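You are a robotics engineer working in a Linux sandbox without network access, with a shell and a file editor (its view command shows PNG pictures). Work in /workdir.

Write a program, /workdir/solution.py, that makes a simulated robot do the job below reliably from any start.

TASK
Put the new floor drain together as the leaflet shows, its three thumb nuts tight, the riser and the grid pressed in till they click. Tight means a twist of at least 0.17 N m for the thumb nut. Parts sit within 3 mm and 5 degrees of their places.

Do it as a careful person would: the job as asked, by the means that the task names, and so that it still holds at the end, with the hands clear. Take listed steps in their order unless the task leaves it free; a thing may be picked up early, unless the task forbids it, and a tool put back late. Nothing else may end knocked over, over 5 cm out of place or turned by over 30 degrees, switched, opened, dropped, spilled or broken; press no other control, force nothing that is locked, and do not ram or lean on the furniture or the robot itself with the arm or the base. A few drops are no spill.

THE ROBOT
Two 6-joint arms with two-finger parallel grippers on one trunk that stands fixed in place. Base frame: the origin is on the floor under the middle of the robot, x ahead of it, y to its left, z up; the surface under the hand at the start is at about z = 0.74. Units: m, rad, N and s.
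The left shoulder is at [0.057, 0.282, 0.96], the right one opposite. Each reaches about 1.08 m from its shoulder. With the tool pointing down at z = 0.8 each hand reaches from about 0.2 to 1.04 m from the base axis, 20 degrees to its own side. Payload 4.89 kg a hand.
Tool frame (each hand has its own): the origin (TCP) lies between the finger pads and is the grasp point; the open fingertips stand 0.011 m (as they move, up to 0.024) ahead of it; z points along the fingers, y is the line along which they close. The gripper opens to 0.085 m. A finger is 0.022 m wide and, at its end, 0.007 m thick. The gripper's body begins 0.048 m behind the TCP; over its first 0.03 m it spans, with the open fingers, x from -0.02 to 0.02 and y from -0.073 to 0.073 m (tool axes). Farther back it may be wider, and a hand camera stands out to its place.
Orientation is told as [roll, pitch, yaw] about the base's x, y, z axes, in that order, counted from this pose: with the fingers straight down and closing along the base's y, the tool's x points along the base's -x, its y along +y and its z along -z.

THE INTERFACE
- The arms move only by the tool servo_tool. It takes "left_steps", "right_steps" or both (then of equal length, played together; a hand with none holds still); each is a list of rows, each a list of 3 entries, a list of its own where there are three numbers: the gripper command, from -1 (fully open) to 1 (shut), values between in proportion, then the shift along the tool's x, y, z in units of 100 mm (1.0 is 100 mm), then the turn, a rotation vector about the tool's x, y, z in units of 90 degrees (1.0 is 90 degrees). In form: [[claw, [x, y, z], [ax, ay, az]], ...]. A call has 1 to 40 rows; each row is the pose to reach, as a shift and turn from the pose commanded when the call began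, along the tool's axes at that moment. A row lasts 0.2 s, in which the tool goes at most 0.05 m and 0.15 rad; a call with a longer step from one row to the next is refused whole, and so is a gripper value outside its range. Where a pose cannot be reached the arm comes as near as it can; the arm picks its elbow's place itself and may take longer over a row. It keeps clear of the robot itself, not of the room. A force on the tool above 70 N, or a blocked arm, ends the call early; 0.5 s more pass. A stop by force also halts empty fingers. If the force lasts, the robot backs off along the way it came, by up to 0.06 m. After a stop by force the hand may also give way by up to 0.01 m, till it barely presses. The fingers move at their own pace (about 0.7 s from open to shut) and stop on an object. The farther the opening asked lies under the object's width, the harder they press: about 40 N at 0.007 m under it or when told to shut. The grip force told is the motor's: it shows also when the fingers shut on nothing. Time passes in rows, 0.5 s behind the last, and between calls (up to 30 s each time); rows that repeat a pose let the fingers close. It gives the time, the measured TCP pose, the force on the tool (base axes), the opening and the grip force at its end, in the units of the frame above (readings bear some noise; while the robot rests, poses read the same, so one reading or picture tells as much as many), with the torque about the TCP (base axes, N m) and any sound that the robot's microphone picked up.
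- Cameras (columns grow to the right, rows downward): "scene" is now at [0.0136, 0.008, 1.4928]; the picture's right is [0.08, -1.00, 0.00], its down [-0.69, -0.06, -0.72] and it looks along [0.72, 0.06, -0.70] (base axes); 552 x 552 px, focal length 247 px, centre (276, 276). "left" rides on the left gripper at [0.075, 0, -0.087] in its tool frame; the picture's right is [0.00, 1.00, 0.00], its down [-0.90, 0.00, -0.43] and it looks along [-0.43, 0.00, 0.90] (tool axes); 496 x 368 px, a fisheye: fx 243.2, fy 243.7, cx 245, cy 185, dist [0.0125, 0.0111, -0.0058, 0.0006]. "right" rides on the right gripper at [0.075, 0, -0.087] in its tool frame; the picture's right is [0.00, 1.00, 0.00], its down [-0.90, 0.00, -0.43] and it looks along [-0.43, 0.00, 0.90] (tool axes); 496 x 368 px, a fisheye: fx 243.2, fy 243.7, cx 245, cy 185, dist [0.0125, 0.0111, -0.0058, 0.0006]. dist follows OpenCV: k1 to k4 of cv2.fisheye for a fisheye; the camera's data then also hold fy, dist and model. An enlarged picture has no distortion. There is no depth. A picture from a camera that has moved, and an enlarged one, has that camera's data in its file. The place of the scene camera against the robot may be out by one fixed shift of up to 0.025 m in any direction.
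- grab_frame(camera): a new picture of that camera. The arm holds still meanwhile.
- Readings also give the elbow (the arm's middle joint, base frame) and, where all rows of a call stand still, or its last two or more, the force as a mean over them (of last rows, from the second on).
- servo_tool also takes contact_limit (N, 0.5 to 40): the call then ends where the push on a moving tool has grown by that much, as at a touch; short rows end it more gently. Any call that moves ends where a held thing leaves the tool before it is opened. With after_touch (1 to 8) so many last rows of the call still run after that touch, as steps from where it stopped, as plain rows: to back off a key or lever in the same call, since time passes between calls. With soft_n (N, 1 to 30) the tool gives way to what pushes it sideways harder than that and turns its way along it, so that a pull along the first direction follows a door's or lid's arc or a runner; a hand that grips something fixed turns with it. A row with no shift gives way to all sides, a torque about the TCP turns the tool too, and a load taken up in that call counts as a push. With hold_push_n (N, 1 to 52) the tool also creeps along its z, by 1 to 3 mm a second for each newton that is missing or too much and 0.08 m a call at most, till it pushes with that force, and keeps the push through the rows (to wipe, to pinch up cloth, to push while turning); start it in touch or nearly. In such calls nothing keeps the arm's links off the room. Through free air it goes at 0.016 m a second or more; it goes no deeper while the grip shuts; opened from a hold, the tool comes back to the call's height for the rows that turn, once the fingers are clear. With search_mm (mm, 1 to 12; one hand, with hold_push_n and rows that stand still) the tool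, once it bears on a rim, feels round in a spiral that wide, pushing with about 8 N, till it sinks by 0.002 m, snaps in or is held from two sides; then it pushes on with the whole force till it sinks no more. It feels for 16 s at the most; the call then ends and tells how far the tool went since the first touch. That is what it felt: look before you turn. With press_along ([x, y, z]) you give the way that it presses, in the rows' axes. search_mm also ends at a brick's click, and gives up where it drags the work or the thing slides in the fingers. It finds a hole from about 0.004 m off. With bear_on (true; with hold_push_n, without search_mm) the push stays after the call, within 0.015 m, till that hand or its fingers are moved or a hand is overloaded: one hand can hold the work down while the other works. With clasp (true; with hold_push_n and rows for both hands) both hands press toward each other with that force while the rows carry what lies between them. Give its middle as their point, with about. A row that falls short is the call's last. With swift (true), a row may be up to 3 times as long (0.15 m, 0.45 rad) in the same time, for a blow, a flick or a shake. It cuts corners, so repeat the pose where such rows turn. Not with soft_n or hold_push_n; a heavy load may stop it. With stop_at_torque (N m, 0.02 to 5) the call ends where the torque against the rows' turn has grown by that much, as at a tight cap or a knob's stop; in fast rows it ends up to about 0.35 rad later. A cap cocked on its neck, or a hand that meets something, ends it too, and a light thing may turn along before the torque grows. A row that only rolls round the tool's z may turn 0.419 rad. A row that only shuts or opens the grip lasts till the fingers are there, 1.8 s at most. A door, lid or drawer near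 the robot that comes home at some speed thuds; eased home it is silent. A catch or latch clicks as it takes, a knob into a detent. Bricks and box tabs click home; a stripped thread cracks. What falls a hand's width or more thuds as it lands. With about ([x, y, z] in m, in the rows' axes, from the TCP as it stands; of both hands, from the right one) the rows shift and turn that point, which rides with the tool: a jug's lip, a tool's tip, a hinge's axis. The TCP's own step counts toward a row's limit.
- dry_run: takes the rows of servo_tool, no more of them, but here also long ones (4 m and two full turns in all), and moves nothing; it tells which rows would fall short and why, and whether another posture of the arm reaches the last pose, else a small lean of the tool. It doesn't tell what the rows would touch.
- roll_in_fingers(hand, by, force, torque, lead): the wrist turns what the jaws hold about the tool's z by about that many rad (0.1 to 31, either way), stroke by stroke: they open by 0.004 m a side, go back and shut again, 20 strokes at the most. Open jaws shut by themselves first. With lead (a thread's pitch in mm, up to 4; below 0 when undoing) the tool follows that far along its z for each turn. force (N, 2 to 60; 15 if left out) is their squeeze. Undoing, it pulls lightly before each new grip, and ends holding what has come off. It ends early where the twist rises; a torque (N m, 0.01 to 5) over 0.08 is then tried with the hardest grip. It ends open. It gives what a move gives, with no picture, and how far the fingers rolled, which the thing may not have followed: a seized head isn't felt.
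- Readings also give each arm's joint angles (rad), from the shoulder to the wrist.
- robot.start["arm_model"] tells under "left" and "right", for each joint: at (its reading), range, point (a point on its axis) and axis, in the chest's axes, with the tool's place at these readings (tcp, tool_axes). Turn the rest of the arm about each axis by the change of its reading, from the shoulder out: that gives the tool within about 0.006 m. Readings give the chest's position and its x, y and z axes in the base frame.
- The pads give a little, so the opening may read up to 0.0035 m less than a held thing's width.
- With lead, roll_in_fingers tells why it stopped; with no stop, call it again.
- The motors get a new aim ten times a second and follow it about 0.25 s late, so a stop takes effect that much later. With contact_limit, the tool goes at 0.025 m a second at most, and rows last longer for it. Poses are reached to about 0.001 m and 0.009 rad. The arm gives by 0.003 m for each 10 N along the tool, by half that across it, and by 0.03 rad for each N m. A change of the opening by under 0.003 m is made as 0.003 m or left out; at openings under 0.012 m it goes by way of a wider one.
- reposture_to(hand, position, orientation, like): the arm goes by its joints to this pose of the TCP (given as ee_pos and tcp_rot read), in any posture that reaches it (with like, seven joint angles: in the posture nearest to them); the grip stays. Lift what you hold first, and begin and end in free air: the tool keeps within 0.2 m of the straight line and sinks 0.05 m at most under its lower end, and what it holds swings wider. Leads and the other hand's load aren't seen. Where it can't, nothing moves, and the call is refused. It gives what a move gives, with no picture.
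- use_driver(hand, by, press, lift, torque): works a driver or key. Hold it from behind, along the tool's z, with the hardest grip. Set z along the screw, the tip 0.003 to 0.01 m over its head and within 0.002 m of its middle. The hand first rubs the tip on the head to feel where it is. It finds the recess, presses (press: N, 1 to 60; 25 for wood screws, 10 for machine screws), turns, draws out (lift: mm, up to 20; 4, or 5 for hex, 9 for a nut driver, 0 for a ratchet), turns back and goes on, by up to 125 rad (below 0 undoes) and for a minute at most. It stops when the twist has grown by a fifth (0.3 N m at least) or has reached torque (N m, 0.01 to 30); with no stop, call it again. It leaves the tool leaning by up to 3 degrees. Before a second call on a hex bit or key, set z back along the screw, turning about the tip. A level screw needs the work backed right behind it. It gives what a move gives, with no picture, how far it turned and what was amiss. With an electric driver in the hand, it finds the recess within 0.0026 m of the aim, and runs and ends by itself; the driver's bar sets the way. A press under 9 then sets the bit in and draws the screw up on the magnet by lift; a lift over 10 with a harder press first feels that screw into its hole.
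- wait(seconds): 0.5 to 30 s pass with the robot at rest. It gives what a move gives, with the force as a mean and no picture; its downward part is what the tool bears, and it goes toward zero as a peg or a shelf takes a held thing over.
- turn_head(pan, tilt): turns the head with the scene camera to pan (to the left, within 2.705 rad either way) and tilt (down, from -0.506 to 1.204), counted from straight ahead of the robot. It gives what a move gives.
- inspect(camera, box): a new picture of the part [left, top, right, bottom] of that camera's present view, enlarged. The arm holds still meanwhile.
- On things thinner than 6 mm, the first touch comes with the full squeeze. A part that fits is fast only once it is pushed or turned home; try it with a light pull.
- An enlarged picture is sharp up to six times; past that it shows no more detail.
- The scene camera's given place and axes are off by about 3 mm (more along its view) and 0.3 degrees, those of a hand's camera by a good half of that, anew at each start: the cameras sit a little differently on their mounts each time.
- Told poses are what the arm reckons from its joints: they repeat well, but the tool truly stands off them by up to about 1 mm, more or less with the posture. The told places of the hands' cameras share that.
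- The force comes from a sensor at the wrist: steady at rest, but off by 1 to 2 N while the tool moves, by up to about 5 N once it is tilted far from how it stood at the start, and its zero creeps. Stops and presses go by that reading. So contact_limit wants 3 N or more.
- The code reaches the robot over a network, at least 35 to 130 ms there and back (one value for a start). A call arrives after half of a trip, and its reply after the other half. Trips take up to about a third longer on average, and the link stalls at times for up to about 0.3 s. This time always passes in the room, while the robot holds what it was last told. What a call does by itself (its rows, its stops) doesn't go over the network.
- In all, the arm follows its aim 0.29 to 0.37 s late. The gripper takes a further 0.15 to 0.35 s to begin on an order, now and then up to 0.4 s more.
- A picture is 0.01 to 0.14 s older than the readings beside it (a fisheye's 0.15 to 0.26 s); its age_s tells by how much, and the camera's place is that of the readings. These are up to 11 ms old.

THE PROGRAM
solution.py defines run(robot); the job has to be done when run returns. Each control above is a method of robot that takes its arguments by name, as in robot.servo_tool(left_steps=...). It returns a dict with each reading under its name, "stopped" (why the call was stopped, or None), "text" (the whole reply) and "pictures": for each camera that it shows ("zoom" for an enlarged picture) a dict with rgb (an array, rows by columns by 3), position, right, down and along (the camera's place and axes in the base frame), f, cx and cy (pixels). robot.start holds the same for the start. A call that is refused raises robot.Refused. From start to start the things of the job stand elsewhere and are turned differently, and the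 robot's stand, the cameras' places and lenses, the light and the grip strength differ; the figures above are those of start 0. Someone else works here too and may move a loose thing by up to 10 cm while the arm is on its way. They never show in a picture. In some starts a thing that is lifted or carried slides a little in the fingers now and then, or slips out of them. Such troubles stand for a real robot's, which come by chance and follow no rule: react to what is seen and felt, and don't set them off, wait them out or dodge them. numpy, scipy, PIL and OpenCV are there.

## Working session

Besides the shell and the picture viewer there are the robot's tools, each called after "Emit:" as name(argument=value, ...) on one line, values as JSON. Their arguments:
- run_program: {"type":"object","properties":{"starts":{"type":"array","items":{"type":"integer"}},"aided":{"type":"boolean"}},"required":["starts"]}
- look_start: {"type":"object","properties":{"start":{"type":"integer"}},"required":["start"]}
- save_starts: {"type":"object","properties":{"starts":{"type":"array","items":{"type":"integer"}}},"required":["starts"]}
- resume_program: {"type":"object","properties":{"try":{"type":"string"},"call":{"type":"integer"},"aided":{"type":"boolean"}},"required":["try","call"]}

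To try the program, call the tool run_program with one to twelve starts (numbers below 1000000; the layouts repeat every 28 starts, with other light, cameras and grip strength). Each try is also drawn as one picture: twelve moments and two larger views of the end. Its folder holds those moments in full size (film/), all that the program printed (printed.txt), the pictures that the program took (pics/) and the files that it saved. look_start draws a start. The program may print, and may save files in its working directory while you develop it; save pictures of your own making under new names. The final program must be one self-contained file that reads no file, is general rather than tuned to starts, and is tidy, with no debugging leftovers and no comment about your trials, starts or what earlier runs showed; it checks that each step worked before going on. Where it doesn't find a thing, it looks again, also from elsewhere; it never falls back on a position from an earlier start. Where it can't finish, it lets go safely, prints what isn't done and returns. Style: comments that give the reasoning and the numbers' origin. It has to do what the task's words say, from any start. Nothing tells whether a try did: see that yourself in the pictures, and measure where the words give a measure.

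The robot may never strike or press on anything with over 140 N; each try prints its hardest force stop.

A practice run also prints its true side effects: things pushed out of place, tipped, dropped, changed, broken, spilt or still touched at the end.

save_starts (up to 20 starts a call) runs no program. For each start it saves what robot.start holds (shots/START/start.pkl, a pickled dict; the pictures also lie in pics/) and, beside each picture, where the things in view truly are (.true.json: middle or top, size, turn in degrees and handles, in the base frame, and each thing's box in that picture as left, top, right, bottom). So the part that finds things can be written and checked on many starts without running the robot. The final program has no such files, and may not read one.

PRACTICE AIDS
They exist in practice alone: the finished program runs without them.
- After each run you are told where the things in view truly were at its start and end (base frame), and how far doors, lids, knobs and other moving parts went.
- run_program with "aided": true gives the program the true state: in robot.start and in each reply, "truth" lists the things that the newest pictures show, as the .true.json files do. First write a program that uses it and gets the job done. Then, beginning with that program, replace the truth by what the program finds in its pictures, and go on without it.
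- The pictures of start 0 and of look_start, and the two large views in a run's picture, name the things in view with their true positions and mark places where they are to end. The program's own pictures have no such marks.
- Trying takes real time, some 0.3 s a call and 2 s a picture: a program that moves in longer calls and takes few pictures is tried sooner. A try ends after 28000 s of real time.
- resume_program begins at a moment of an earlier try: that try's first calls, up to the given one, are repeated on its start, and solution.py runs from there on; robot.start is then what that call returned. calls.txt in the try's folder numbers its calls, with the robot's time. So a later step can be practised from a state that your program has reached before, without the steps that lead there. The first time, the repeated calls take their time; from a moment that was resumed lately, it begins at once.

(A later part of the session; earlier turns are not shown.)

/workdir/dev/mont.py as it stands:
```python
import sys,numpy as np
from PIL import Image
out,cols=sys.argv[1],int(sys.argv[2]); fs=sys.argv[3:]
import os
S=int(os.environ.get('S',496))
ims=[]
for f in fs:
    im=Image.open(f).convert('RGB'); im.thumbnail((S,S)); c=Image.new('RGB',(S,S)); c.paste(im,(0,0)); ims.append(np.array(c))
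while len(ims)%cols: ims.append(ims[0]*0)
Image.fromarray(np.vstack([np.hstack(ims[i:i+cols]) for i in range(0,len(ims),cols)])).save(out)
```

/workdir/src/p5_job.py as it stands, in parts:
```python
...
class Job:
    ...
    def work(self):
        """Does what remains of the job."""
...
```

View /tmp/m.jpg

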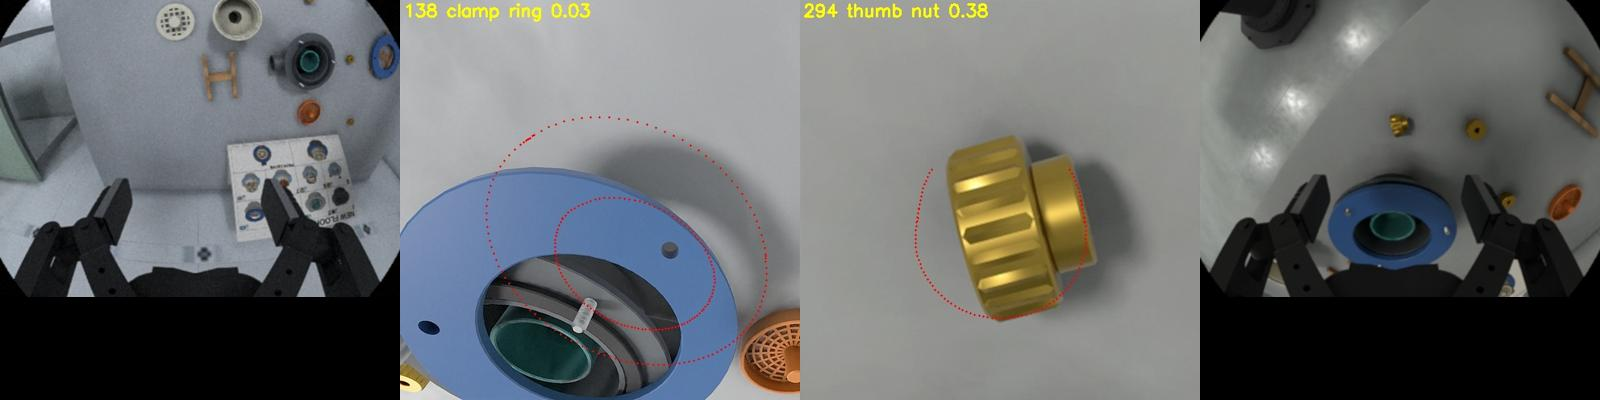

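```bash
cd /workdir; n=$(grep -n ">> .* tighten" runs/021_start3/log.txt | head -1 | cut -d: -f1); W=150 ./lg 021_start3 $((n+6)) $((n+27)) | cut -d' ' -f1,3- | sed 's/<tighten<work\|<work<run//'; grep "nut at\|seated\|gap\|pull" runs/021_start3/log.txt | cut -d' ' -f3- | tr '\n' ';'; echo; grep -B1 -A1 "press<" runs/021_start3/log.txt | grep "t=" | cut -c1-250 | sed 's/STOP.*//'; grep "fit thumb" runs/021_start1/log.txt | sed -n '2p;4p;6p;9p;11p;13p' | cut -c1-140
```

```text
  pins yaw=-51.0 turned=-3.0 k=1.75
167 l move<travel<tighten p=[0.7309,0492,0.8715] r=[-0.01,-0.6,-0.14] F=[0.2,0.3,1.1] Mz=0.01 w=0.0195 g=0.0   
168 l move p=[0.7296,0494,0.8426] r=[0.0,-0.6,-0.14] F=[0,0,1.8] Mz=0.05 w=0.0195 g=0.0   
169 l move p=[0.731,0491,0.8348] r=[-0.0,-0.6,-0.14] F=[0.3,0.7,1.7] Mz=-0.02 w=0.0195 g=0.0 {'cl': 4} STOP touch
170 l tighten<work<_run_code p=[0.7308,0493,0.8346] r=[-0.0,-0.61,-0.14] F=[-0.8,1.5,11.7] Mz=-0.01 w=0.0195 g=0.5 {'hold_push_n': 12,'bear_on
171 r move<travel<tighten p=[0.8533,0318,0.8784] r=[0,0,0.3] F=[0.9,0.1,0.4] Mz=0.02 w=0.0504 g=0.0   
  fit thumb nut q=0.81 p=[0.8527,0305,0.8114] moved(tool)=[ 0.5  0.7 -0.5] tilt=0.0 err [-0.3  0.5 -0.1] tilt 0 yaw 33.0
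## nut at [-0.7  0.5  2.5]
173 r move p=[0.8526,0306,0.8413] r=[-0.0,0.01,0.3] F=[0.8,0.4,0.6] Mz=0.03 w=0.0364 g=0.0 {'cl': 5}  
174 r roll p=[0.8529,0305,0.8421] r=[0,0,3.05] F=[0.1,0.2,-0.2] Mz=0.0 w=0.0333 g=0.0   
175 r roll p=[0.8528,0308,0.8407] r=[0,0,-2.45] F=[1.6,0.2,0] Mz=0.02 w=0.0237 g=38.2 {'stop_at_torque': 0.13}  
176 r roll p=[0.8533,0307,0.8414] r=[0.01,0,3.06] F=[0.5,-0.4,0.1] Mz=0.03 w=0.0343 g=0.1   
177 r roll p=[0.8529,031,0.8399] r=[0,0,-2.44] F=[0.9,0.0,0.6] Mz=0.06 w=0.0237 g=38.1 {'stop_at_torque': 0.13}  
178 r roll p=[0.8523,0305,0.8397] r=[0,0,3.06] F=[0.3,-0.3,-0.3] Mz=0.01 w=0.0335 g=0.1   
179 r roll p=[0.8526,0306,0.8399] r=[0,0,0.34] F=[1.2,-0.2,0.4] Mz=-0.14 w=0.0231 g=37.8 {'stop_at_torque': 0.13} STOP the torque
180 r roll p=[0.8525,0307,0.8399] r=[0,0,05] F=[1.5,-1.0,0.1] Mz=0.2 w=0.0231 g=37.5   
181 r roll p=[0.8528,0307,0.8398] r=[-0.01,0.0,-0.65] F=[0.3,-2.4,0.4] Mz=0.24 w=0.0231 g=38.2   
182 r roll p=[0.8528,0303,0.8398] r=[-0.01,0.0,-1.06] F=[1.3,-1.6,-0.3] Mz=0.31 w=0.0231 g=37.6   
183 r set_fingers p=[0.8523,0301,0.8393] r=[-0.01,0.0,-1.07] F=[0.8,-0.1,-0.4] Mz=0.0 w=0.0364 g=0.0   
184 r move p=[0.8526,0305,0.8696] r=[-0.01,0.0,-1.07] F=[0.7,0.0,-0.5] Mz=0.0 w=0.0364 g=0.1   
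185 r move p=[0.8491,0261,0.8796] r=[0,0,0.31] F=[0.3,-0.3,-0.4] Mz=0.01 w=0.0364 g=0.0   
gap 0.4;seated trap cup [ 0.  -0.6  1.1] 0.5 0.63;gap 1.4;seated seal [ 0.3 -0.3  0.5] 0.7 0.88;gap 0.2;seated clamp ring [0.3 0.  0.5] 0.7 0.91;gap 5.8;pull 2.4;gap 6.4;pull 2.8;gap 6.5;pull 2.6;nut at [-0.7  0.5  2.5];nut at [0.9 0.3 2.7];nut at [-1.5  0.6  4.9];gap 0.9;seated riser [ 1.8  0.3 -1.3] 0.8 0.71;gap -0.4;seated sieve [-0.6 -0.  -0. ] 0.4 0.62;gap 1.3;seated grid [-5.5 -1.9 11.1] 0.4 0.92;
254 t=541.3 r move<fit_part<work p=[0.7916, -0.0415, 0.8521] r=[0.0, -0.0, 0.32] F=[-2.0, -0.8, 4.5] Mz=0.01 w=0.0855 g=0.2 {'contact_limit': 5} 
255 t=543.1 r press<fit_part<work p=[0.792, -0.0415, 0.8517] r=[0.0, -0.0, 0.32] F=[-5.9, -3.0, 22.5] Mz=-0.02 w=0.0855 g=0.5 {'hold_push_n': 22}  
256 t=544.9 r press<fit_part<work p=[0.7922, -0.0413, 0.8514] r=[-0.0, -0.01, 0.32] F=[-5.1, -3.5, 31.0] Mz=-0.02 w=0.0855 g=0.9 {'hold_push_n': 32}  
257 t=546.7 r press<fit_part<work p=[0.7925, -0.0412, 0.8512] r=[-0.0, -0.01, 0.32] F=[-7.6, -4.3, 41.9] Mz=-0.03 w=0.0861 g=1.7 {'hold_push_n': 42}  
258 t=547.8 r move<travel<over_drain p=[0.7913, -0.0422, 0.8677] r=[0.0, 0.0, 0.32] F=[0.8, -0.4, -0.4] Mz=0.0 w=0.0853 g=0.0   
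310 t=629.7 r press<fit_part<work p=[0.7963, -0.0391, 0.867] r=[0.0, -0.0, 0.44] F=[-3.1, -1.7, 22.0] Mz=0.01 w=0.0273 g=38.2 {'hold_push_n': 22}  
311 t=631.4 r press<fit_part<work p=[0.7954, -0.0393, 0.8663] r=[0.0, -0.0, 0.44] F=[-2.5, -0.8, 32.2] Mz=0.01 w=0.0273 g=38.0 {'hold_push_n': 32}  HEARD snap
312 t=633.7 r set_fingers<release<fit_part p=[0.7955, -0.0393, 0.8665] r=[0.0, -0.0, 0.44] F=[0.6, -0.2, 0.3] Mz=0.03 w=0.0369 g=0.0   
   fit thumb nut q=0.74 p=[0.7258, 0.0224, 0.8449] moved(tool)=[-2.  -0.4  0. ] tilt=0.2 err [-0.2  0.4 -0.6] tilt 0 yaw -24.0
   fit thumb nut q=0.71 p=[0.7553, 0.0519, 0.8445] moved(tool)=[-2.  -0.3  0. ] tilt=0.2 err [-0.7  0.9  0. ] tilt 1 yaw -34.0
   fit thumb nut q=0.71 p=[0.7554, 0.0523, 0.8445] moved(tool)=[-2.6 -0.4 -0. ] tilt=0.3 err [-0.6  0.3 -0. ] tilt 1 yaw -35.0
   fit thumb nut q=0.44 p=[0.761, 0.049, 0.8946] moved(tool)=[2.6 0.6 0. ] tilt=0.2 err [ 5.  -2.  -1.9] tilt 56 yaw -92.0
   fit thumb nut q=0.35 p=[0.7585, 0.0509, 0.845] moved(tool)=[-1.1 -0.4 -0. ] tilt=0.3 err [ 1.4 -0.2 -2.5] tilt 58 yaw -118.0
   fit thumb nut q=0.60 p=[0.7578, 0.0519, 0.8451] moved(tool)=[-2.4 -0.4 -0. ] tilt=0.3 err [ 1.8  0.9 -2.4] tilt 52 yaw -96.0
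```

```bash
cd /workdir; f() { n=$(grep -n "seated $1" runs/021_start3/log.txt | cut -d: -f1); k=$(sed -n "$((n-2))p" runs/021_start3/log.txt | cut -d' ' -f1); printf "runs/021_start3/fit_%03d.jpg " $k; }; S=400 python dev/mont.py /tmp/m.jpg 4 $(f riser) $(f sieve) $(f grid) runs/021_start1/fit_123.jpg
```

```text
(no output)
```

View /tmp/m.jpg

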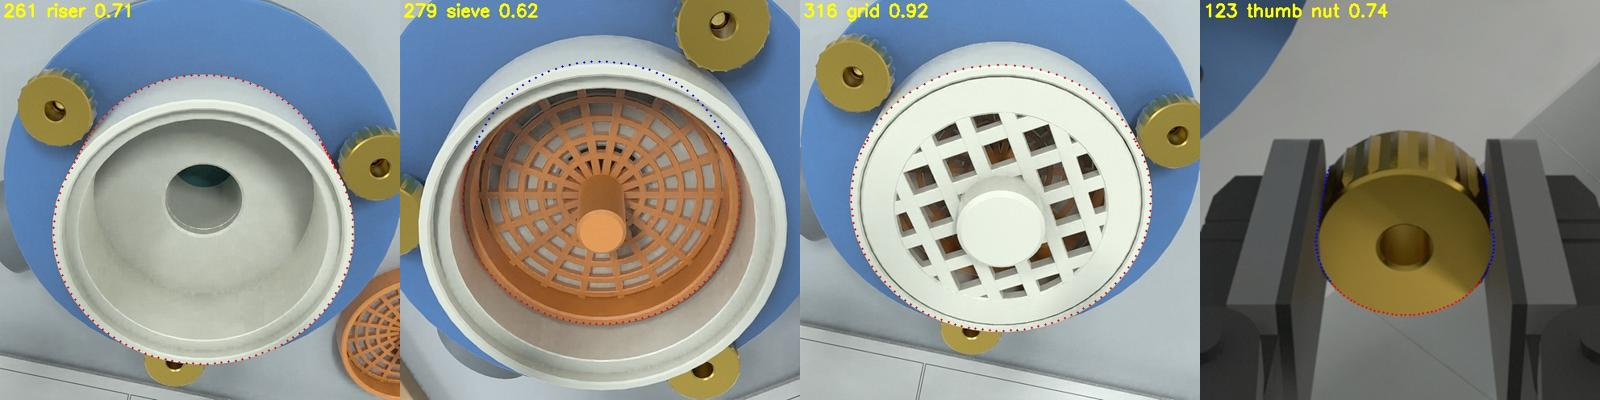

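```bash
cd /workdir; cat > lg <<'EOF'
#!/bin/bash
# lg run from to
sed -n "$2,$3p" /workdir/runs/$1*/log.txt | grep -v "inspect\|File \|~~~\|grab_fr" | sed -e 's/stopped in row \([0-9]*\) ([a-z ]*): //; s/the force on the tool changed[^H]*/touch /; s/-0\.0\([],]\)/0\1/g; s/\([[ ]\)0\.0\([],]\)/\10\2/g; s/, /,/g; s/contact_limit/cl/; s/ t=[0-9.]*//; s/<work.*run_code//; s/  */ /g' | cut -c1-${W:-200}
EOF
grep HEARD runs/021_start*/log.txt | sed 's/ p=.*HEARD/ HEARD/'; n=$(grep -n ">> 128 pick" runs/021_start1/log.txt | cut -d: -f1); ./lg 021_start1 $((n+1)) $((n+13)); grep "offsets" runs/021_start*/log.txt
```

```text
runs/021_start3/log.txt:253 t=540.1 r move<fit_part<work HEARD snap
runs/021_start3/log.txt:311 t=631.4 r press<fit_part<work HEARD snap
129 l move<travel<pick p=[0.7598,-0.0594,0.87] r=[0,0,-1.57] F=[-0.3,-0.4,-0.2] Mz=0.02 w=0.0331 g=0.0 
130 l move<travel<pick p=[0.7597,-0.0599,0.8704] r=[0,0,-1.57] F=[0.3,-0.5,-0.8] Mz=0.01 w=0.085 g=0.0 
 fit thumb nut q=0.87 p=[0.7597,-0.0597,0.74] moved(tool)=[ 0.3 -0.3 -0. ] tilt=0.0 err [-0.3 1.3 0.5] tilt 0 yaw 107.0
132 l move<grasp<pick p=[0.7599,-0.0598,0.8036] r=[0,-0.01,-1.56] F=[-0.2,-0.7,0.8] Mz=0.03 w=0.0402 g=0.0 
133 l move<grasp<pick p=[0.7602,-0.06,0.7692] r=[0,0,-1.57] F=[-0.2,-0.3,0.7] Mz=0.02 w=0.0402 g=0.0 {'cl': 5} 
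134 l set_fingers<grasp<pick p=[0.7601,-0.06,0.7691] r=[0,0,-1.57] F=[0,-0.3,0.8] Mz=0.02 w=0.023 g=37.2 
135 l move<travel<line_up p=[0.7592,-0.06,0.8739] r=[0,0,-1.57] F=[0.6,-0.7,-0.8] Mz=0.0 w=0.023 g=36.6 
136 l move<travel<line_up p=[0.7575,0.0227,0.8745] r=[0,0,1.29] F=[0.3,-1.1,-0.5] Mz=0.01 w=0.023 g=37.1 
137 l move<travel<line_up p=[0.7562,0.0503,0.8736] r=[0,0,2.25] F=[0.6,-1.0,-0.7] Mz=0.02 w=0.023 g=36.5 
 fit thumb nut q=0.71 p=[0.7553,0.0519,0.8445] moved(tool)=[-2. -0.3 0. ] tilt=0.2 err [-0.7 0.9 0. ] tilt 1 yaw -34.0
## 238.7 >> 138 set_down left
runs/021_start0/log.txt:## 52.1 offsets [array([-0.8, -0.4, -0.6]), array([ 0.4,  0.7, -0.4])] -77.99999999999855
runs/021_start1/log.txt:## 50.6 offsets [array([-2.8,  1. ,  0.8]), array([1.7, 0.6, 0.4])] -0.2000000000007199
runs/021_start3/log.txt:## 54.4 offsets [array([ 0.3, -0.2, -2.4]), array([ 1. , -0.2, -1.8])] 6.599999999998682
runs/021_start4/log.txt:## 52.7 offsets [array([ 0.1, -0. , -0.4]), array([-0.7,  0.5, -3.3])] -3.4253718989893625e-12
```

```bash
cd /workdir; n=$(grep -n "^253 " runs/021_start3/log.txt | cut -d: -f1); ./lg 021_start3 $((n-18)) $((n+1))
```

```text
241 r set_fingers<grasp<pick p=[0.6915,-0.3078,0.8282] r=[0,0,0] F=[0.5,0.2,1.0] Mz=0.05 w=0.0083 g=37.7 
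242 r move<travel<line_up p=[0.692,-0.3079,0.9329] r=[0,0,0] F=[0.3,-0.7,-1.4] Mz=-0.01 w=0.0083 g=38.1 
243 r move<travel<line_up p=[0.8245,0.0005,0.9841] r=[0.01,0,0.49] F=[1.2,-0.5,-1.1] Mz=0.01 w=0.0083 g=37.7 
 fit riser q=0.83 p=[0.8026,0.0416,0.8963] moved(tool)=[ 0.7 -0.6 -0. ] tilt=0.6 err [ 0.5 1.1 -0.7] tilt 0 yaw -1.0
 fit clamp ring q=0.94 p=[0.7913,-0.0407,0.8013] moved(tool)=[ 0.2 0.6 -1.2] tilt=0.0 err [0.3 0.3 0.3] tilt 0 yaw -142.0
 pins yaw=-52.6 turned=-0.8 k=2.62
246 r move<travel<lower p=[0.8129,-0.0816,0.9339] r=[0,0,0.48] F=[-0.3,-0.4,-1.8] Mz=0.02 w=0.0083 g=37.1 
247 r move<lower<bring p=[0.8128,-0.081,0.9072] r=[0,0,0.48] F=[0.5,-0.2,-1.0] Mz=0.02 w=0.0083 g=37.7 
248 r move<lower<bring p=[0.8131,-0.0807,0.8473] r=[0,0,0.48] F=[0.8,-0.1,0] Mz=0.03 w=0.0083 g=37.9 {'cl': 4} STOP touch 
## 534.8 gap 0.9
249 r set_fingers<release<fit_part p=[0.8131,-0.0807,0.8473] r=[0,0,0.48] F=[0.7,-0.3,0.1] Mz=0.04 w=0.0177 g=0.0 
250 r move<travel<over_drain p=[0.813,-0.0807,0.8895] r=[0,0,0.48] F=[0.7,-0.4,-0.4] Mz=-0.01 w=0.0177 g=0.0 
251 r move<travel<over_drain p=[0.7716,-0.0467,0.9308] r=[0,0,0.32] F=[0.5,-0.2,0.2] Mz=0.0 w=0.0853 g=0.1 
 fit clamp ring q=0.71 p=[0.7912,-0.0409,0.8005] moved(tool)=[ 0.2 -0.1 0.8] tilt=0.0 err [ 0.2 0.1 -0.5] tilt 0 yaw -142.0
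 pins yaw=-52.4 turned=0.2 k=1.85
253 r move<fit_part<work p=[0.7911,-0.0415,0.8513] r=[0,0,0.32] F=[-4.8,-2.3,21.0] Mz=0.0 w=0.0855 g=0.6 HEARD snap
254 r move<fit_part<work p=[0.7916,-0.0415,0.8521] r=[0,0,0.32] F=[-2.0,-0.8,4.5] Mz=0.01 w=0.0855 g=0.2 {'cl': 5} STOP touch 
```

```bash
cd /workdir; grep "pins\|>> .*\(start_nut\|tighten\)" runs/021_start3/log.txt | sed -n '/start_nut/,$p' | cut -c1-50 | tr '\n' ';' | cut -c1-900; echo; grep "roll<catch\|roll<start_nut" runs/021_start3/log.txt | grep torque | sed 's/t=[0-9.]* //; s/<[a-z_<]*//; s/{.*}//' | cut -c1-150;  grep "roll<catch" runs/020_start4/log.txt | cut -c1-170; grep "pins" runs/020_start4/log.txt | tail -7 | tr '\n' ';'
```

```text
## 126.7 >> 74 start_nut;   pins yaw=6.4 turned=0.0 k=2.12;## 188.8 >> 98 start_nut;   pins yaw=-15.6 turned=-22.0 k=1.40;## 253.2 >> 124 start_nut;   pins yaw=-48.0 turned=-32.4 k=0.76;## 336.3 >> 162 tighten 0;   pins yaw=-51.0 turned=-3.0 k=1.75;## 399.5 >> 188 tighten 1;   pins yaw=-51.4 turned=-0.4 k=2.03;## 455.8 >> 212 tighten 2;   pins yaw=-51.8 turned=-0.4 k=2.15;   pins yaw=-52.6 turned=-0.8 k=2.62;   pins yaw=-52.4 turned=0.2 k=1.85;   pins yaw=-52.4 turned=0.0 k=1.76;   pins yaw=-52.4 turned=0.0 k=1.74;   pins yaw=-52.4 turned=0.0 k=1.79;   pins yaw=-52.6 turned=-0.2 k=1.88;   pins yaw=-52.6 turned=0.0 k=1.91;

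89 r roll p=[0.7434, -0.0567, 0.8423] r=[0.0, -0.0, -2.43] F=[0.1, 0.2, -0.1] Mz=0.03 w=0.0237 g=37.6   
93 r roll p=[0.7439, -0.0566, 0.8419] r=[0.0, -0.0, -2.43] F=[0.4, -0.5, -0.1] Mz=0.03 w=0.0237 g=22.5   
95 r roll p=[0.7434, -0.0568, 0.841] r=[0.0, 0.0, -2.44] F=[0.2, 0.4, 0.6] Mz=0.04 w=0.0237 g=25.0   
97 r roll p=[0.7439, -0.057, 0.8405] r=[0.0, -0.0, -2.44] F=[1.3, 0.1, -0.4] Mz=0.03 w=0.0237 g=25.2   
115 l roll p=[0.8509, -0.0313, 0.8425] r=[0.0, -0.01, -3.11] F=[0.1, 0.1, 0.1] Mz=0.01 w=0.0231 g=38.0   
119 l roll p=[0.8508, -0.0308, 0.8429] r=[-0.0, -0.01, -3.12] F=[0.7, -0.4, 0.4] Mz=0.03 w=0.0239 g=23.3   
121 l roll p=[0.8508, -0.0302, 0.842] r=[-0.0, -0.01, -3.12] F=[0.3, -0.6, 0.3] Mz=0.01 w=0.0231 g=24.7   
123 l roll p=[0.8502, -0.0308, 0.8407] r=[0.0, -0.01, -3.12] F=[0.8, -0.1, 0.1] Mz=0.02 w=0.0239 g=23.0   
153 r roll p=[0.7663, -0.1007, 0.8432] r=[0.0, 0.0, -2.5] F=[0.4, 0.1, -0.1] Mz=0.03 w=0.0231 g=38.0   
157 r roll p=[0.7667, -0.1002, 0.8435] r=[0.0, 0.0, -2.5] F=[0.4, -0.3, 0.6] Mz=0.05 w=0.0239 g=23.0   
159 r roll p=[0.7666, -0.1002, 0.843] r=[0.0, 0.0, -2.5] F=[0.6, -0.4, 0.5] Mz=0.04 w=0.0231 g=21.9   
161 r roll p=[0.7667, -0.1, 0.8419] r=[0.0, 0.0, -2.5] F=[0.5, -0.2, -0.2] Mz=-0.01 w=0.0239 g=22.8   
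109 t=196.4 l roll<catch_thread<lower p=[0.6955, -0.0608, 0.8431] r=[0.0, 0.0, 3.06] F=[-1.0, 0.2, -0.4] Mz=0.02 w=0.0231 g=39.8 {'stop_at_torque': 0.06}  
132 t=253.0 l roll<catch_thread<lower p=[0.8, -0.024, 0.8433] r=[-0.0, -0.0, -3.13] F=[-0.6, -0.1, 0.0] Mz=0.0 w=0.0237 g=39.9 {'stop_at_torque': 0.06}  
158 t=321.9 r roll<catch_thread<lower p=[0.779, -0.1314, 0.8423] r=[-0.0, 0.0, -2.54] F=[0.4, 0.4, -0.5] Mz=0.03 w=0.0241 g=39.8 {'stop_at_torque': 0.06}  
   pins yaw=-0.6 turned=-0.6 k=1.72;   pins yaw=0.8 turned=1.4 k=1.61;   pins yaw=-10.2 turned=-11.0 k=1.36;   pins yaw=-11.8 turned=-1.6 k=0.63;   pins yaw=-10.8 turned=1.0 k=1.53;   pins yaw=-11.2 turned=-0.4 k=1.52;   pins yaw=-11.6 turned=-0.4 k=1.56;
```

```bash
cd /workdir; ls; wc -l src/*.py dev/*.py; cat build.sh; ls runs | tail -40
```

```text
build.sh
dev
lg
pics
runs
shots
show.py
solution.py
src
start0
  128 src/p1_head.py
  228 src/p2_vision.py
  160 src/p3_arm.py
   44 src/p4_table.py
  567 src/p5_job.py
   44 dev/c1.py
   24 dev/col.py
  103 dev/debug.py
   29 dev/e1.py
   34 dev/e2.py
   43 dev/e3.py
   44 dev/e4.py
   10 dev/e5.py
   40 dev/e6.py
   46 dev/e7.py
   62 dev/lib0.py
   17 dev/mask.py
   43 dev/meas.py
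   10 dev/mont.py
    9 dev/n1.py
   22 dev/p1.py
   37 dev/v1.py
   35 dev/v2.py
   23 dev/v3.py
    9 dev/v4.py
   17 dev/v5.py
   30 dev/v6.py
    5 dev/v7.py
   12 dev/v8.py
   17 dev/vb.py
 1892 total
#!/bin/bash
# build.sh [dev [state.json]]
cd /workdir; cat src/p[1-9]*.py > solution.py
if [ "$1" = dev ]; then
  if [ -n "$2" ]; then echo "_STATE = '''$(cat $2)'''" >> solution.py; else echo "_STATE = None" >> solution.py; fi
  cat dev/debug.py >> solution.py
fi
python -c "import ast;ast.parse(open('solution.py').read())" && wc -l solution.py
001_start0
003_start0
004_start0
005_start0
006_start0
007_start0
008_start0
009_start0
010_start0
011_start1
011_start10
011_start2
011_start3
011_start6
011_start7
012_start0
012_start1
013_start0
014_start0
015_start0
016_start0
017_start0
018_start0
018_start3
018_start4
019_start3
020_start0
020_start1
020_start3
020_start4
021_start0
021_start1
021_start3
021_start4
```

```bash
cd /workdir; cat src/p1_head.py src/p2*.py
```

```text
"""Assembles the floor drain: trap cup, seal, clamp ring, three thumb nuts, riser, sieve, grid."""
from collections import namedtuple
from dataclasses import dataclass, replace

import cv2
import numpy as np
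from scipy.ndimage import gaussian_filter1d
from scipy.spatial.transform import Rotation

UP = np.array([0.0, 0.0, 1.0])
TABLE = 0.74


def turn(vector):
    """The rotation matrix of a rotation vector."""
    return Rotation.from_rotvec(vector).as_matrix()


def heading(angle):
    """Level unit vectors at these angles from the x axis."""
    return np.stack([np.cos(angle), np.sin(angle), np.zeros_like(angle, float)], -1)


def around(count):
    """So many angles, evenly round the circle."""
    return np.arange(count) * 2 * np.pi / count


def unit(vectors):
    return vectors / np.linalg.norm(vectors, axis=-1, keepdims=True)


def apart(a, b):
    """The distance between places, seen from above."""
    return np.linalg.norm(a[..., :2] - b[..., :2], axis=-1)


def wrap(angle, period=2 * np.pi):
    return (angle + period / 2) % period - period / 2


class Pose:
    """A place p with axes R (as columns)."""

    def __init__(self, p, R=np.eye(3)):
        self.p, self.R = np.array(p, float), R
        self.x, self.y, self.z = R.T

    def __mul__(self, other):
        return Pose(self.outward(other.p), self.R @ other.R)

    def __add__(self, shift):
        return Pose(self.p + shift, self.R)

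    def inverse(self):
        return Pose(-self.p @ self.R, self.R.T)

    def outward(self, points):
        return points @ self.R.T + self.p

    def inward(self, points):
        return (points - self.p) @ self.R

    def spun(self, angle):
        """The same, turned about its own z."""
        return Pose(self.p, self.R @ turn(angle * UP))

    def at_height(self, z):
        return Pose([*self.p[:2], z], self.R)

    @property
    def yaw(self):
        return np.arctan2(self.x[1], self.x[0])

    @property
    def tilt(self):
        """The angle between z and the vertical, be z up or down."""
        return np.arccos(min(abs(self.z[2]), 1))


Grip = namedtuple('Grip', 'radius width middle sink floor')


@dataclass(frozen=True)
class Part:
    name: str
    tubes: tuple
    face: tuple = None
    tint: tuple = None
    shade: float = None
    grip: Grip = None
    seat: float = 0.0
    lean: float = 0.0
    turns: int = 36

    @property
    def radius(self):
        return max(tube[1] for tube in self.tubes)

    @property
    def height(self):
        return max(tube[3] for tube in self.tubes)


POT = Part('pot', ((0, .050, 0, .004), (.046, .050, 0, .059), (.046, .076, .050, .056)),
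           face=(.066, .076, .056), tint=(-.04, .03), shade=-0.6, grip=Grip(.061, .030, .054, .004, .050))
CUP = Part('trap cup', ((0, .0272, 0, .002), (0, .028, .002, .044)),
           face=(0, .028, .025), tint=(-.55, -.03), grip=Grip(0, .056, .040, .007, .002), seat=.004)
SEAL = Part('seal', ((.0524, .0595, 0, .0018), (.0505, .0595, .0018, .005)),
            face=(.0505, .0595, .003), tint=(0, 0), shade=-1.2, grip=Grip(.0547, .0095, .003, .0015, .0007), seat=.056)
RING = Part('clamp ring', ((.0487, .076, 0, .002), (.0458, .076, .002, .008)),
            face=(.046, .076, .006), tint=(-.48, .48), grip=Grip(.0603, .030, .004, .0033, .0007), seat=.061, turns=3)
NUT = Part('thumb nut', ((0, .008, 0, .005), (0, .012, .005, .017)),
           face=(0, .012, .014), tint=(.26, -1.2), grip=Grip(0, .024, .011, .006, .001), seat=.069)
RISER = Part('riser', ((0, .0175, 0, .042), (0, .0445, .042, .052), (.043, .0502, .052, .084)),
             face=(.02, .050, .07), tint=(.04, -.1), grip=Grip(.0465, .0085, .072, .008, .058), seat=.018)
SIEVE = Part('sieve', ((0, .040, 0, .0012), (0, .0413, .0012, .014), (0, .007, 0, .029)),
             face=(0, .0415, .010), tint=(.64, -.82), grip=Grip(0, .014, .020, .010, .010), seat=.067, lean=.27)
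GRID = Part('grid', ((0, .044, 0, .0025), (0, .0468, .0025, .0048), (0, .014, 0, .017)),
            face=(.036, .0465, .004), tint=(.04, -.1), grip=Grip(0, .028, .012, .006, .006), seat=.097, lean=.2, turns=4)
CUP_RIM = replace(CUP, tubes=((.0255, .028, .0439, .044),), shade=0.5)
STUDS = np.radians([60, 180, 300])
STUD_CIRCLE = 0.064
STUD_TOP = 0.075


def fingertip(opening):
    return min(0.024, 0.011 + np.sqrt(0.05714 ** 2 - (opening / 2 - 0.004925) ** 2) - 0.043045)


def covers(part, pose, eye, points, reach=np.inf):
    """Which rays from the eye through the points meet the part, within reach times their length."""
    start = pose.inward(eye)
    way = pose.inward(points) - start
    rise = np.where(np.abs(way[..., 2]) < 1e-9, 1e-9, way[..., 2])
    nearest = -(way[..., :2] @ start[:2]) / np.maximum((way[..., :2] ** 2).sum(-1), 1e-12)

    def radius(t):
        return np.linalg.norm(start[:2] + t[..., None] * way[..., :2], axis=-1)

    hit = np.zeros(points.shape[:-1], bool)
    for inner, outer, low, high in part.tubes:
        first, last = np.sort([(low - start[2]) / rise, (high - start[2]) / rise], axis=0)
        last = np.minimum(last, reach)
        hit |= ((first <= last) & (radius(np.clip(nearest, first, last)) <= outer)
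                & (np.maximum(radius(first), radius(last)) >= inner))
    return hit


def outline(part, pose, eye):
    """Points of the part's silhouette, with the directions out of it and along it."""
    angles = around(120)
    circles = [(r, h) for inner, outer, low, high in part.tubes for r in (inner, outer) if r
               for h in np.linspace(low, high, 2 + int((high - low) / 0.005))]
    points = pose.outward(np.vstack([r * heading(angles) + h * UP for r, h in circles]))
    along = np.tile(heading(angles + np.pi / 2), (len(circles), 1)) @ pose.R.T
    across = unit(np.cross(points - eye, along))
    before, behind = (covers(part, pose, eye, points + s * across) for s in (-5e-5, 5e-5))
    edge = before != behind
    out = across * np.where(before, 1, -1)[:, None]
    if part is NUT:
        edge &= out @ pose.z > -0.12
    return points[edge], out[edge], along[edge]


class Camera:
    """Where things fall in a hand camera's picture, and what stands before them."""

    def __init__(self, lens, place, tool, opening, screens):
        self.lens, self.place, self.tool, self.opening = lens, place, tool, opening
        self.eye = place.p
        self.screens = list(screens)

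    def pixels(self, points):
        lens = self.lens
        x, y, z = np.moveaxis(self.place.inward(points), -1, 0)
        if lens.get('model') == 'fisheye':
            off_axis = np.maximum(np.hypot(x, y), 1e-9)
            angle = np.arctan2(off_axis, z)
            scale = angle * np.polyval([*lens['dist'][::-1], 1], angle ** 2) / off_axis
        else:
            scale = 1 / np.maximum(z, 1e-6)
        return lens['cx'] + lens['f'] * x * scale, lens['cy'] + lens.get('fy', lens['f']) * y * scale

    def shows(self, points):
        u, v = self.pixels(points)
        rows, columns = self.lens['rgb'].shape[:2]
        shown = (u > 2) & (u < columns - 2) & (v > 2) & (v < rows - 2)
        shown &= unit(points - self.eye) @ self.place.z > 0.5
        eye, ends = self.tool.inward(self.eye), self.tool.inward(points)
        for x in (0.02, 0.012, 0.004, -0.004, -0.012):
            share = (eye[0] - x) / np.maximum(eye[0] - ends[..., 0], 1e-6)
            side = np.abs(eye[1] + share * (ends[..., 1] - eye[1])) - self.opening / 2
            back = fingertip(self.opening) - (eye[2] + share * (ends[..., 2] - eye[2]))
            finger = (x < 0.02) & (back > -0.002) & (side > -0.002) & (side < np.where(back < 0.016, 0.010, 0.017))
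            knuckle = ((back > 0.036) & (side < np.minimum(back - 0.012, 0.075 - self.opening / 2))
                       & ((side > -0.002 - (back - 0.036) * self.opening / 0.1) | (back > fingertip(self.opening) + 0.045)))
            shown &= ~((share < 1.02) & (finger | knuckle))
        for part, pose in self.screens:
            shown &= ~covers(part, pose, self.eye, points, 0.99)
        return shown


class View(Camera):
    """A picture, and the measurements that can be made in it."""

    def __init__(self, picture, white, offset, tool, opening, screens=()):
        axes = np.transpose([picture['right'], picture['down'], picture['along']])
        super().__init__(picture, Pose(picture['position'] + tool.R @ offset, axes), tool, opening, screens)
        colours = cv2.GaussianBlur(picture['rgb'].astype(np.float32), (0, 0), 0.7)
        self.logs = np.log(colours / np.float32(white) + 0.02)
        self.glare = np.clip((colours[..., :2].min(2) - 240) / 12, 0, 1)
        self.light = self.logs.mean(2)
        self.tint = self.logs[..., [0, 2]] - self.logs[..., [1]]

    def sample(self, image, points):
        u, v = (np.float32(c - 0.5).reshape(len(points), -1) for c in self.pixels(points))
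        values = cv2.remap(image, u, v, cv2.INTER_LINEAR, borderMode=cv2.BORDER_REPLICATE)
        return values.reshape(points.shape[:-1] + image.shape[2:])

    def likeness(self, part):
        if part.shade:
            return self.light / np.float32(part.shade)
        tint = np.float32(part.tint)
        size = np.linalg.norm(tint)
        if size > 0.2:
            like = np.clip(1 - np.linalg.norm(self.tint - tint, axis=2) / size, 0, 1)
            return np.maximum(like, self.glare) if part is NUT and self.glare.mean() < 0.25 else like
        warmth = self.tint @ tint / size ** 2
        pale = np.clip((4 - cv2.dilate(warmth, np.ones((5, 5)))) / 1.5, 0, 1)
        return np.clip(warmth, 0, 1.2) * pale * np.clip(2 * (self.light + 1.3), 0, 1)

    def fit(self, part, pose, spread, search=0.008):
        like = self.likeness(part)
        pixel = np.linalg.norm(pose.p - self.eye) / self.lens['f']
        prior = 1 / np.array(spread) ** 2
        moved = np.zeros(6)
        for width in np.maximum(search * np.array([1, 1, .5, .25, .12, 0]), 4 * pixel):
            points, out, along = outline(part, pose, self.eye)
            shown = self.shows(points + 3 * pixel * out) & self.shows(points - pixel * out)
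            if shown.sum() < max(12, 0.2 * len(shown)):
                return pose, 0.0
            points, out, along = points[shown], out[shown], along[shown]
            found, trust = self.edges(like, points, out, along, width, pixel, bool(part.shade) and pixel < 0.0007)
            slope = np.hstack([out, np.cross(points - pose.p, out)])
            step = np.zeros(6)
            for scale in np.maximum(width * np.array([1, .5, .3, .2, .15, .15]), pixel):
                weight = trust / (1 + ((found - slope @ step) / scale) ** 2) ** 2 / (3 * scale) ** 2
                step = np.linalg.solve(slope.T * weight @ slope + np.diag(prior),
                                       slope.T @ (weight * found) - prior * moved)
            moved += step
            pose = Pose(pose.p + step[:3], turn(step[3:]) @ pose.R)
        if part.shade:
            wall = pose.outward(part.grip.radius * heading(around(36)) + part.face[2] * UP)
            neutral = np.linalg.norm(self.sample(self.tint, wall) - part.tint, axis=1) < 0.25
            trust *= np.sum(neutral & self.shows(wall)) > 0.7 * np.sum(self.shows(wall))
        agree = np.sum(trust * (np.abs(found - slope @ step) < max(1.5 * pixel, 0.0005)))
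        return pose, agree / (np.sum(shown) + 0.25 * np.sum(~shown))

    def edges(self, like, points, out, along, width, pixel, shaded):
        """How far outward of each point the likeness drops, and how clearly (0 to 1)."""
        offsets, gap = np.linspace(-1.5 * width, 1.5 * width, 61, retstep=True)
        lines = points[:, None] + offsets[:, None] * out[:, None]
        profile = np.mean([self.sample(like, lines + s * pixel * along[:, None]) for s in range(-2, 3)], 0)
        blur = max(pixel, width / 12) / gap
        drop = -3 * blur * gaussian_filter1d(profile, blur, order=1, mode='nearest')
        if shaded:
            sharp = drop - gaussian_filter1d(drop, 4 * blur, mode='nearest')
            drop = 2.5 * np.maximum(sharp, -0.6 * sharp)
        best = np.argmax(drop * np.exp(-0.5 * (offsets / width) ** 2), 1).clip(1, 59)
        before, peak, after = (drop[np.arange(len(best)), best + k] for k in (-1, 0, 1))
        between = (before - after) / np.minimum(2 * (before - 2 * peak + after), -1e-9)
        return offsets[best] + gap * between.clip(-1, 1), np.clip(peak / 0.4, 0, 1)

    def find(self, part, middle, reach):
        """Places at the middle's height and within reach of it where the part seems to stand."""
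        inner, outer, height = part.face
        cell = 0.003 if reach > 0.3 else 0.002
        span = np.arange(-reach - outer - 0.01, reach + outer + 0.01, cell)
        grid = middle + np.dstack([*np.meshgrid(span, span), np.full((len(span),) * 2, height)])
        like = self.likeness(part)
        if part.shade:
            like = like - np.clip(np.linalg.norm(self.tint, axis=2) / 0.2 - 1, 0, 1)
        shown = np.float32(self.shows(grid))
        like = self.sample(like, grid) * shown
        half = int((outer + 0.009) / cell)
        radius = np.hypot(*np.mgrid[-half:half + 1, -half:half + 1]) * cell
        means, enough = [], apart(grid, middle) < reach
        for zone in ((radius >= inner) & (radius < outer), (radius > outer) & (radius <= half * cell)):
            kernel = np.float32(zone / zone.sum())
            share = cv2.filter2D(shown, -1, kernel)
            means.append(cv2.filter2D(like, -1, kernel) / np.maximum(share, 1e-3))
            enough &= share > 0.4
        score = (means[0] - means[1]) * enough
        places = []
        while len(places) < 8 and score.max() > 0.25:
            peak = grid[np.unravel_index(score.argmax(), score.shape)]
            places.append(Pose(peak - height * UP))
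            score[apart(grid, peak) < 0.018] = 0
        return places

    def pin_strength(self, tops, pose, radius, length):
        """How clearly a round pin or hole, along the pose's z, shows with its top at each place."""
        side = unit(np.cross(tops - self.eye, pose.z))[:, None]
        depths = np.arange(0.002, length, 0.002)[:, None]
        rim = np.broadcast_to(heading(around(16)) @ pose.R.T, (len(tops), 16, 3))
        out = np.hstack([rim, *(np.repeat(s * side, len(depths), 1) for s in (1, -1))])
        points = tops[:, None] + radius * out - np.vstack([np.zeros((16, 1)), depths, depths]) * pose.z
        step = self.sample(self.logs, points + 0.0005 * out) - self.sample(self.logs, points - 0.0005 * out)
        return np.mean(np.tanh(np.linalg.norm(step, axis=2) / 0.4) * self.shows(points), 1)

    def align_pins(self, pose, height, radius, length, which=(0, 1, 2)):
        """The pose, turned the least way till its stud places lie on pins or holes, and their strength."""
        angles = wrap(around(1800)[:600], 2 * np.pi / 3)
        strength = sum(self.pin_strength(pose.outward(STUD_CIRCLE * heading(angles + stud) + height * UP),
                                         pose, radius, length) for stud in STUDS[list(which)])
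        strength = gaussian_filter1d(strength, 1.5, mode='wrap')
        return pose.spun(angles[strength.argmax()]), strength.max() - np.median(strength)

    def align_bars(self, pose):
        """The grid's pose, turned till its x runs along a bar."""
        span = np.arange(-0.035, 0.035, 0.0005)
        x, y = np.meshgrid(span, span)
        points = pose.outward(np.dstack([x, y, np.full_like(x, 0.0048)]))
        slope_y, slope_x = np.gradient(cv2.GaussianBlur(self.sample(self.light, points), (0, 0), 1))
        slope = (slope_x + 1j * slope_y)[(np.abs(np.hypot(x, y) - 0.028) < 0.006) & self.shows(points)]
        return pose.spun(np.angle(np.sum(slope ** 4 / (np.abs(slope) ** 2 + 1e-9))) / 4)

    def outlet_strength(self, pot):
        """How much darker than the table beside it the picture is where this pose has the outlet."""
        points = pot.outward(np.array([[[x, y, 0.035] for y in (-0.032, -0.008, 0.008, 0.032)]
                                       for x in (0.086, 0.090, 0.094)]))
        seen = (self.shows(points) & ~covers(POT, pot, self.eye, points)).all(1)
        return np.sum(self.sample(self.light, points) @ [1, -1, -1, 1] * seen)


def leaflet_face(across, up):
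    """Points of the leaflet's front, from the middle of its foot: it leans back by 20 degrees."""
    return np.stack(np.broadcast_arrays(up * np.sin(0.35), across, up * np.cos(0.35)), -1).reshape(-1, 3)


def find_leaflet(views):
    """Where the leaflet, a tent card 0.42 m wide with a 0.28 m front, stands; None if it isn't seen."""
    across, up = np.linspace(-0.19, 0.19, 9), np.linspace(0.03, 0.25, 5)
    inside, outside = (np.vstack([leaflet_face(across, s), leaflet_face(0.21 - s, up), leaflet_face(s - 0.21, up)])
                       for s in (0.012, -0.012))
    feet = np.stack(np.meshgrid(np.arange(0.75, 1.3, 0.012), np.arange(-0.45, 0.45, 0.012), TABLE), -1).reshape(-1, 1, 3)
    brights = [cv2.GaussianBlur(view.likeness(GRID) + view.light, (0, 0), 1.5) for view in views]
    best, leaflet = 0.1, None
    for yaw in np.arange(-0.5, 0.51, 0.05):
        on, off = (feet + points @ turn(yaw * UP).T for points in (inside, outside))
        score = np.mean([np.clip(view.sample(bright, on) - view.sample(bright, off), -0.6, 0.6)
                         * view.shows(on) * view.shows(off) for view, bright in zip(views, brights)], (0, 2))
        if score.max() > best:
            best, leaflet = score.max(), Pose(feet[score.argmax(), 0], turn(yaw * UP))
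    return leaflet
```

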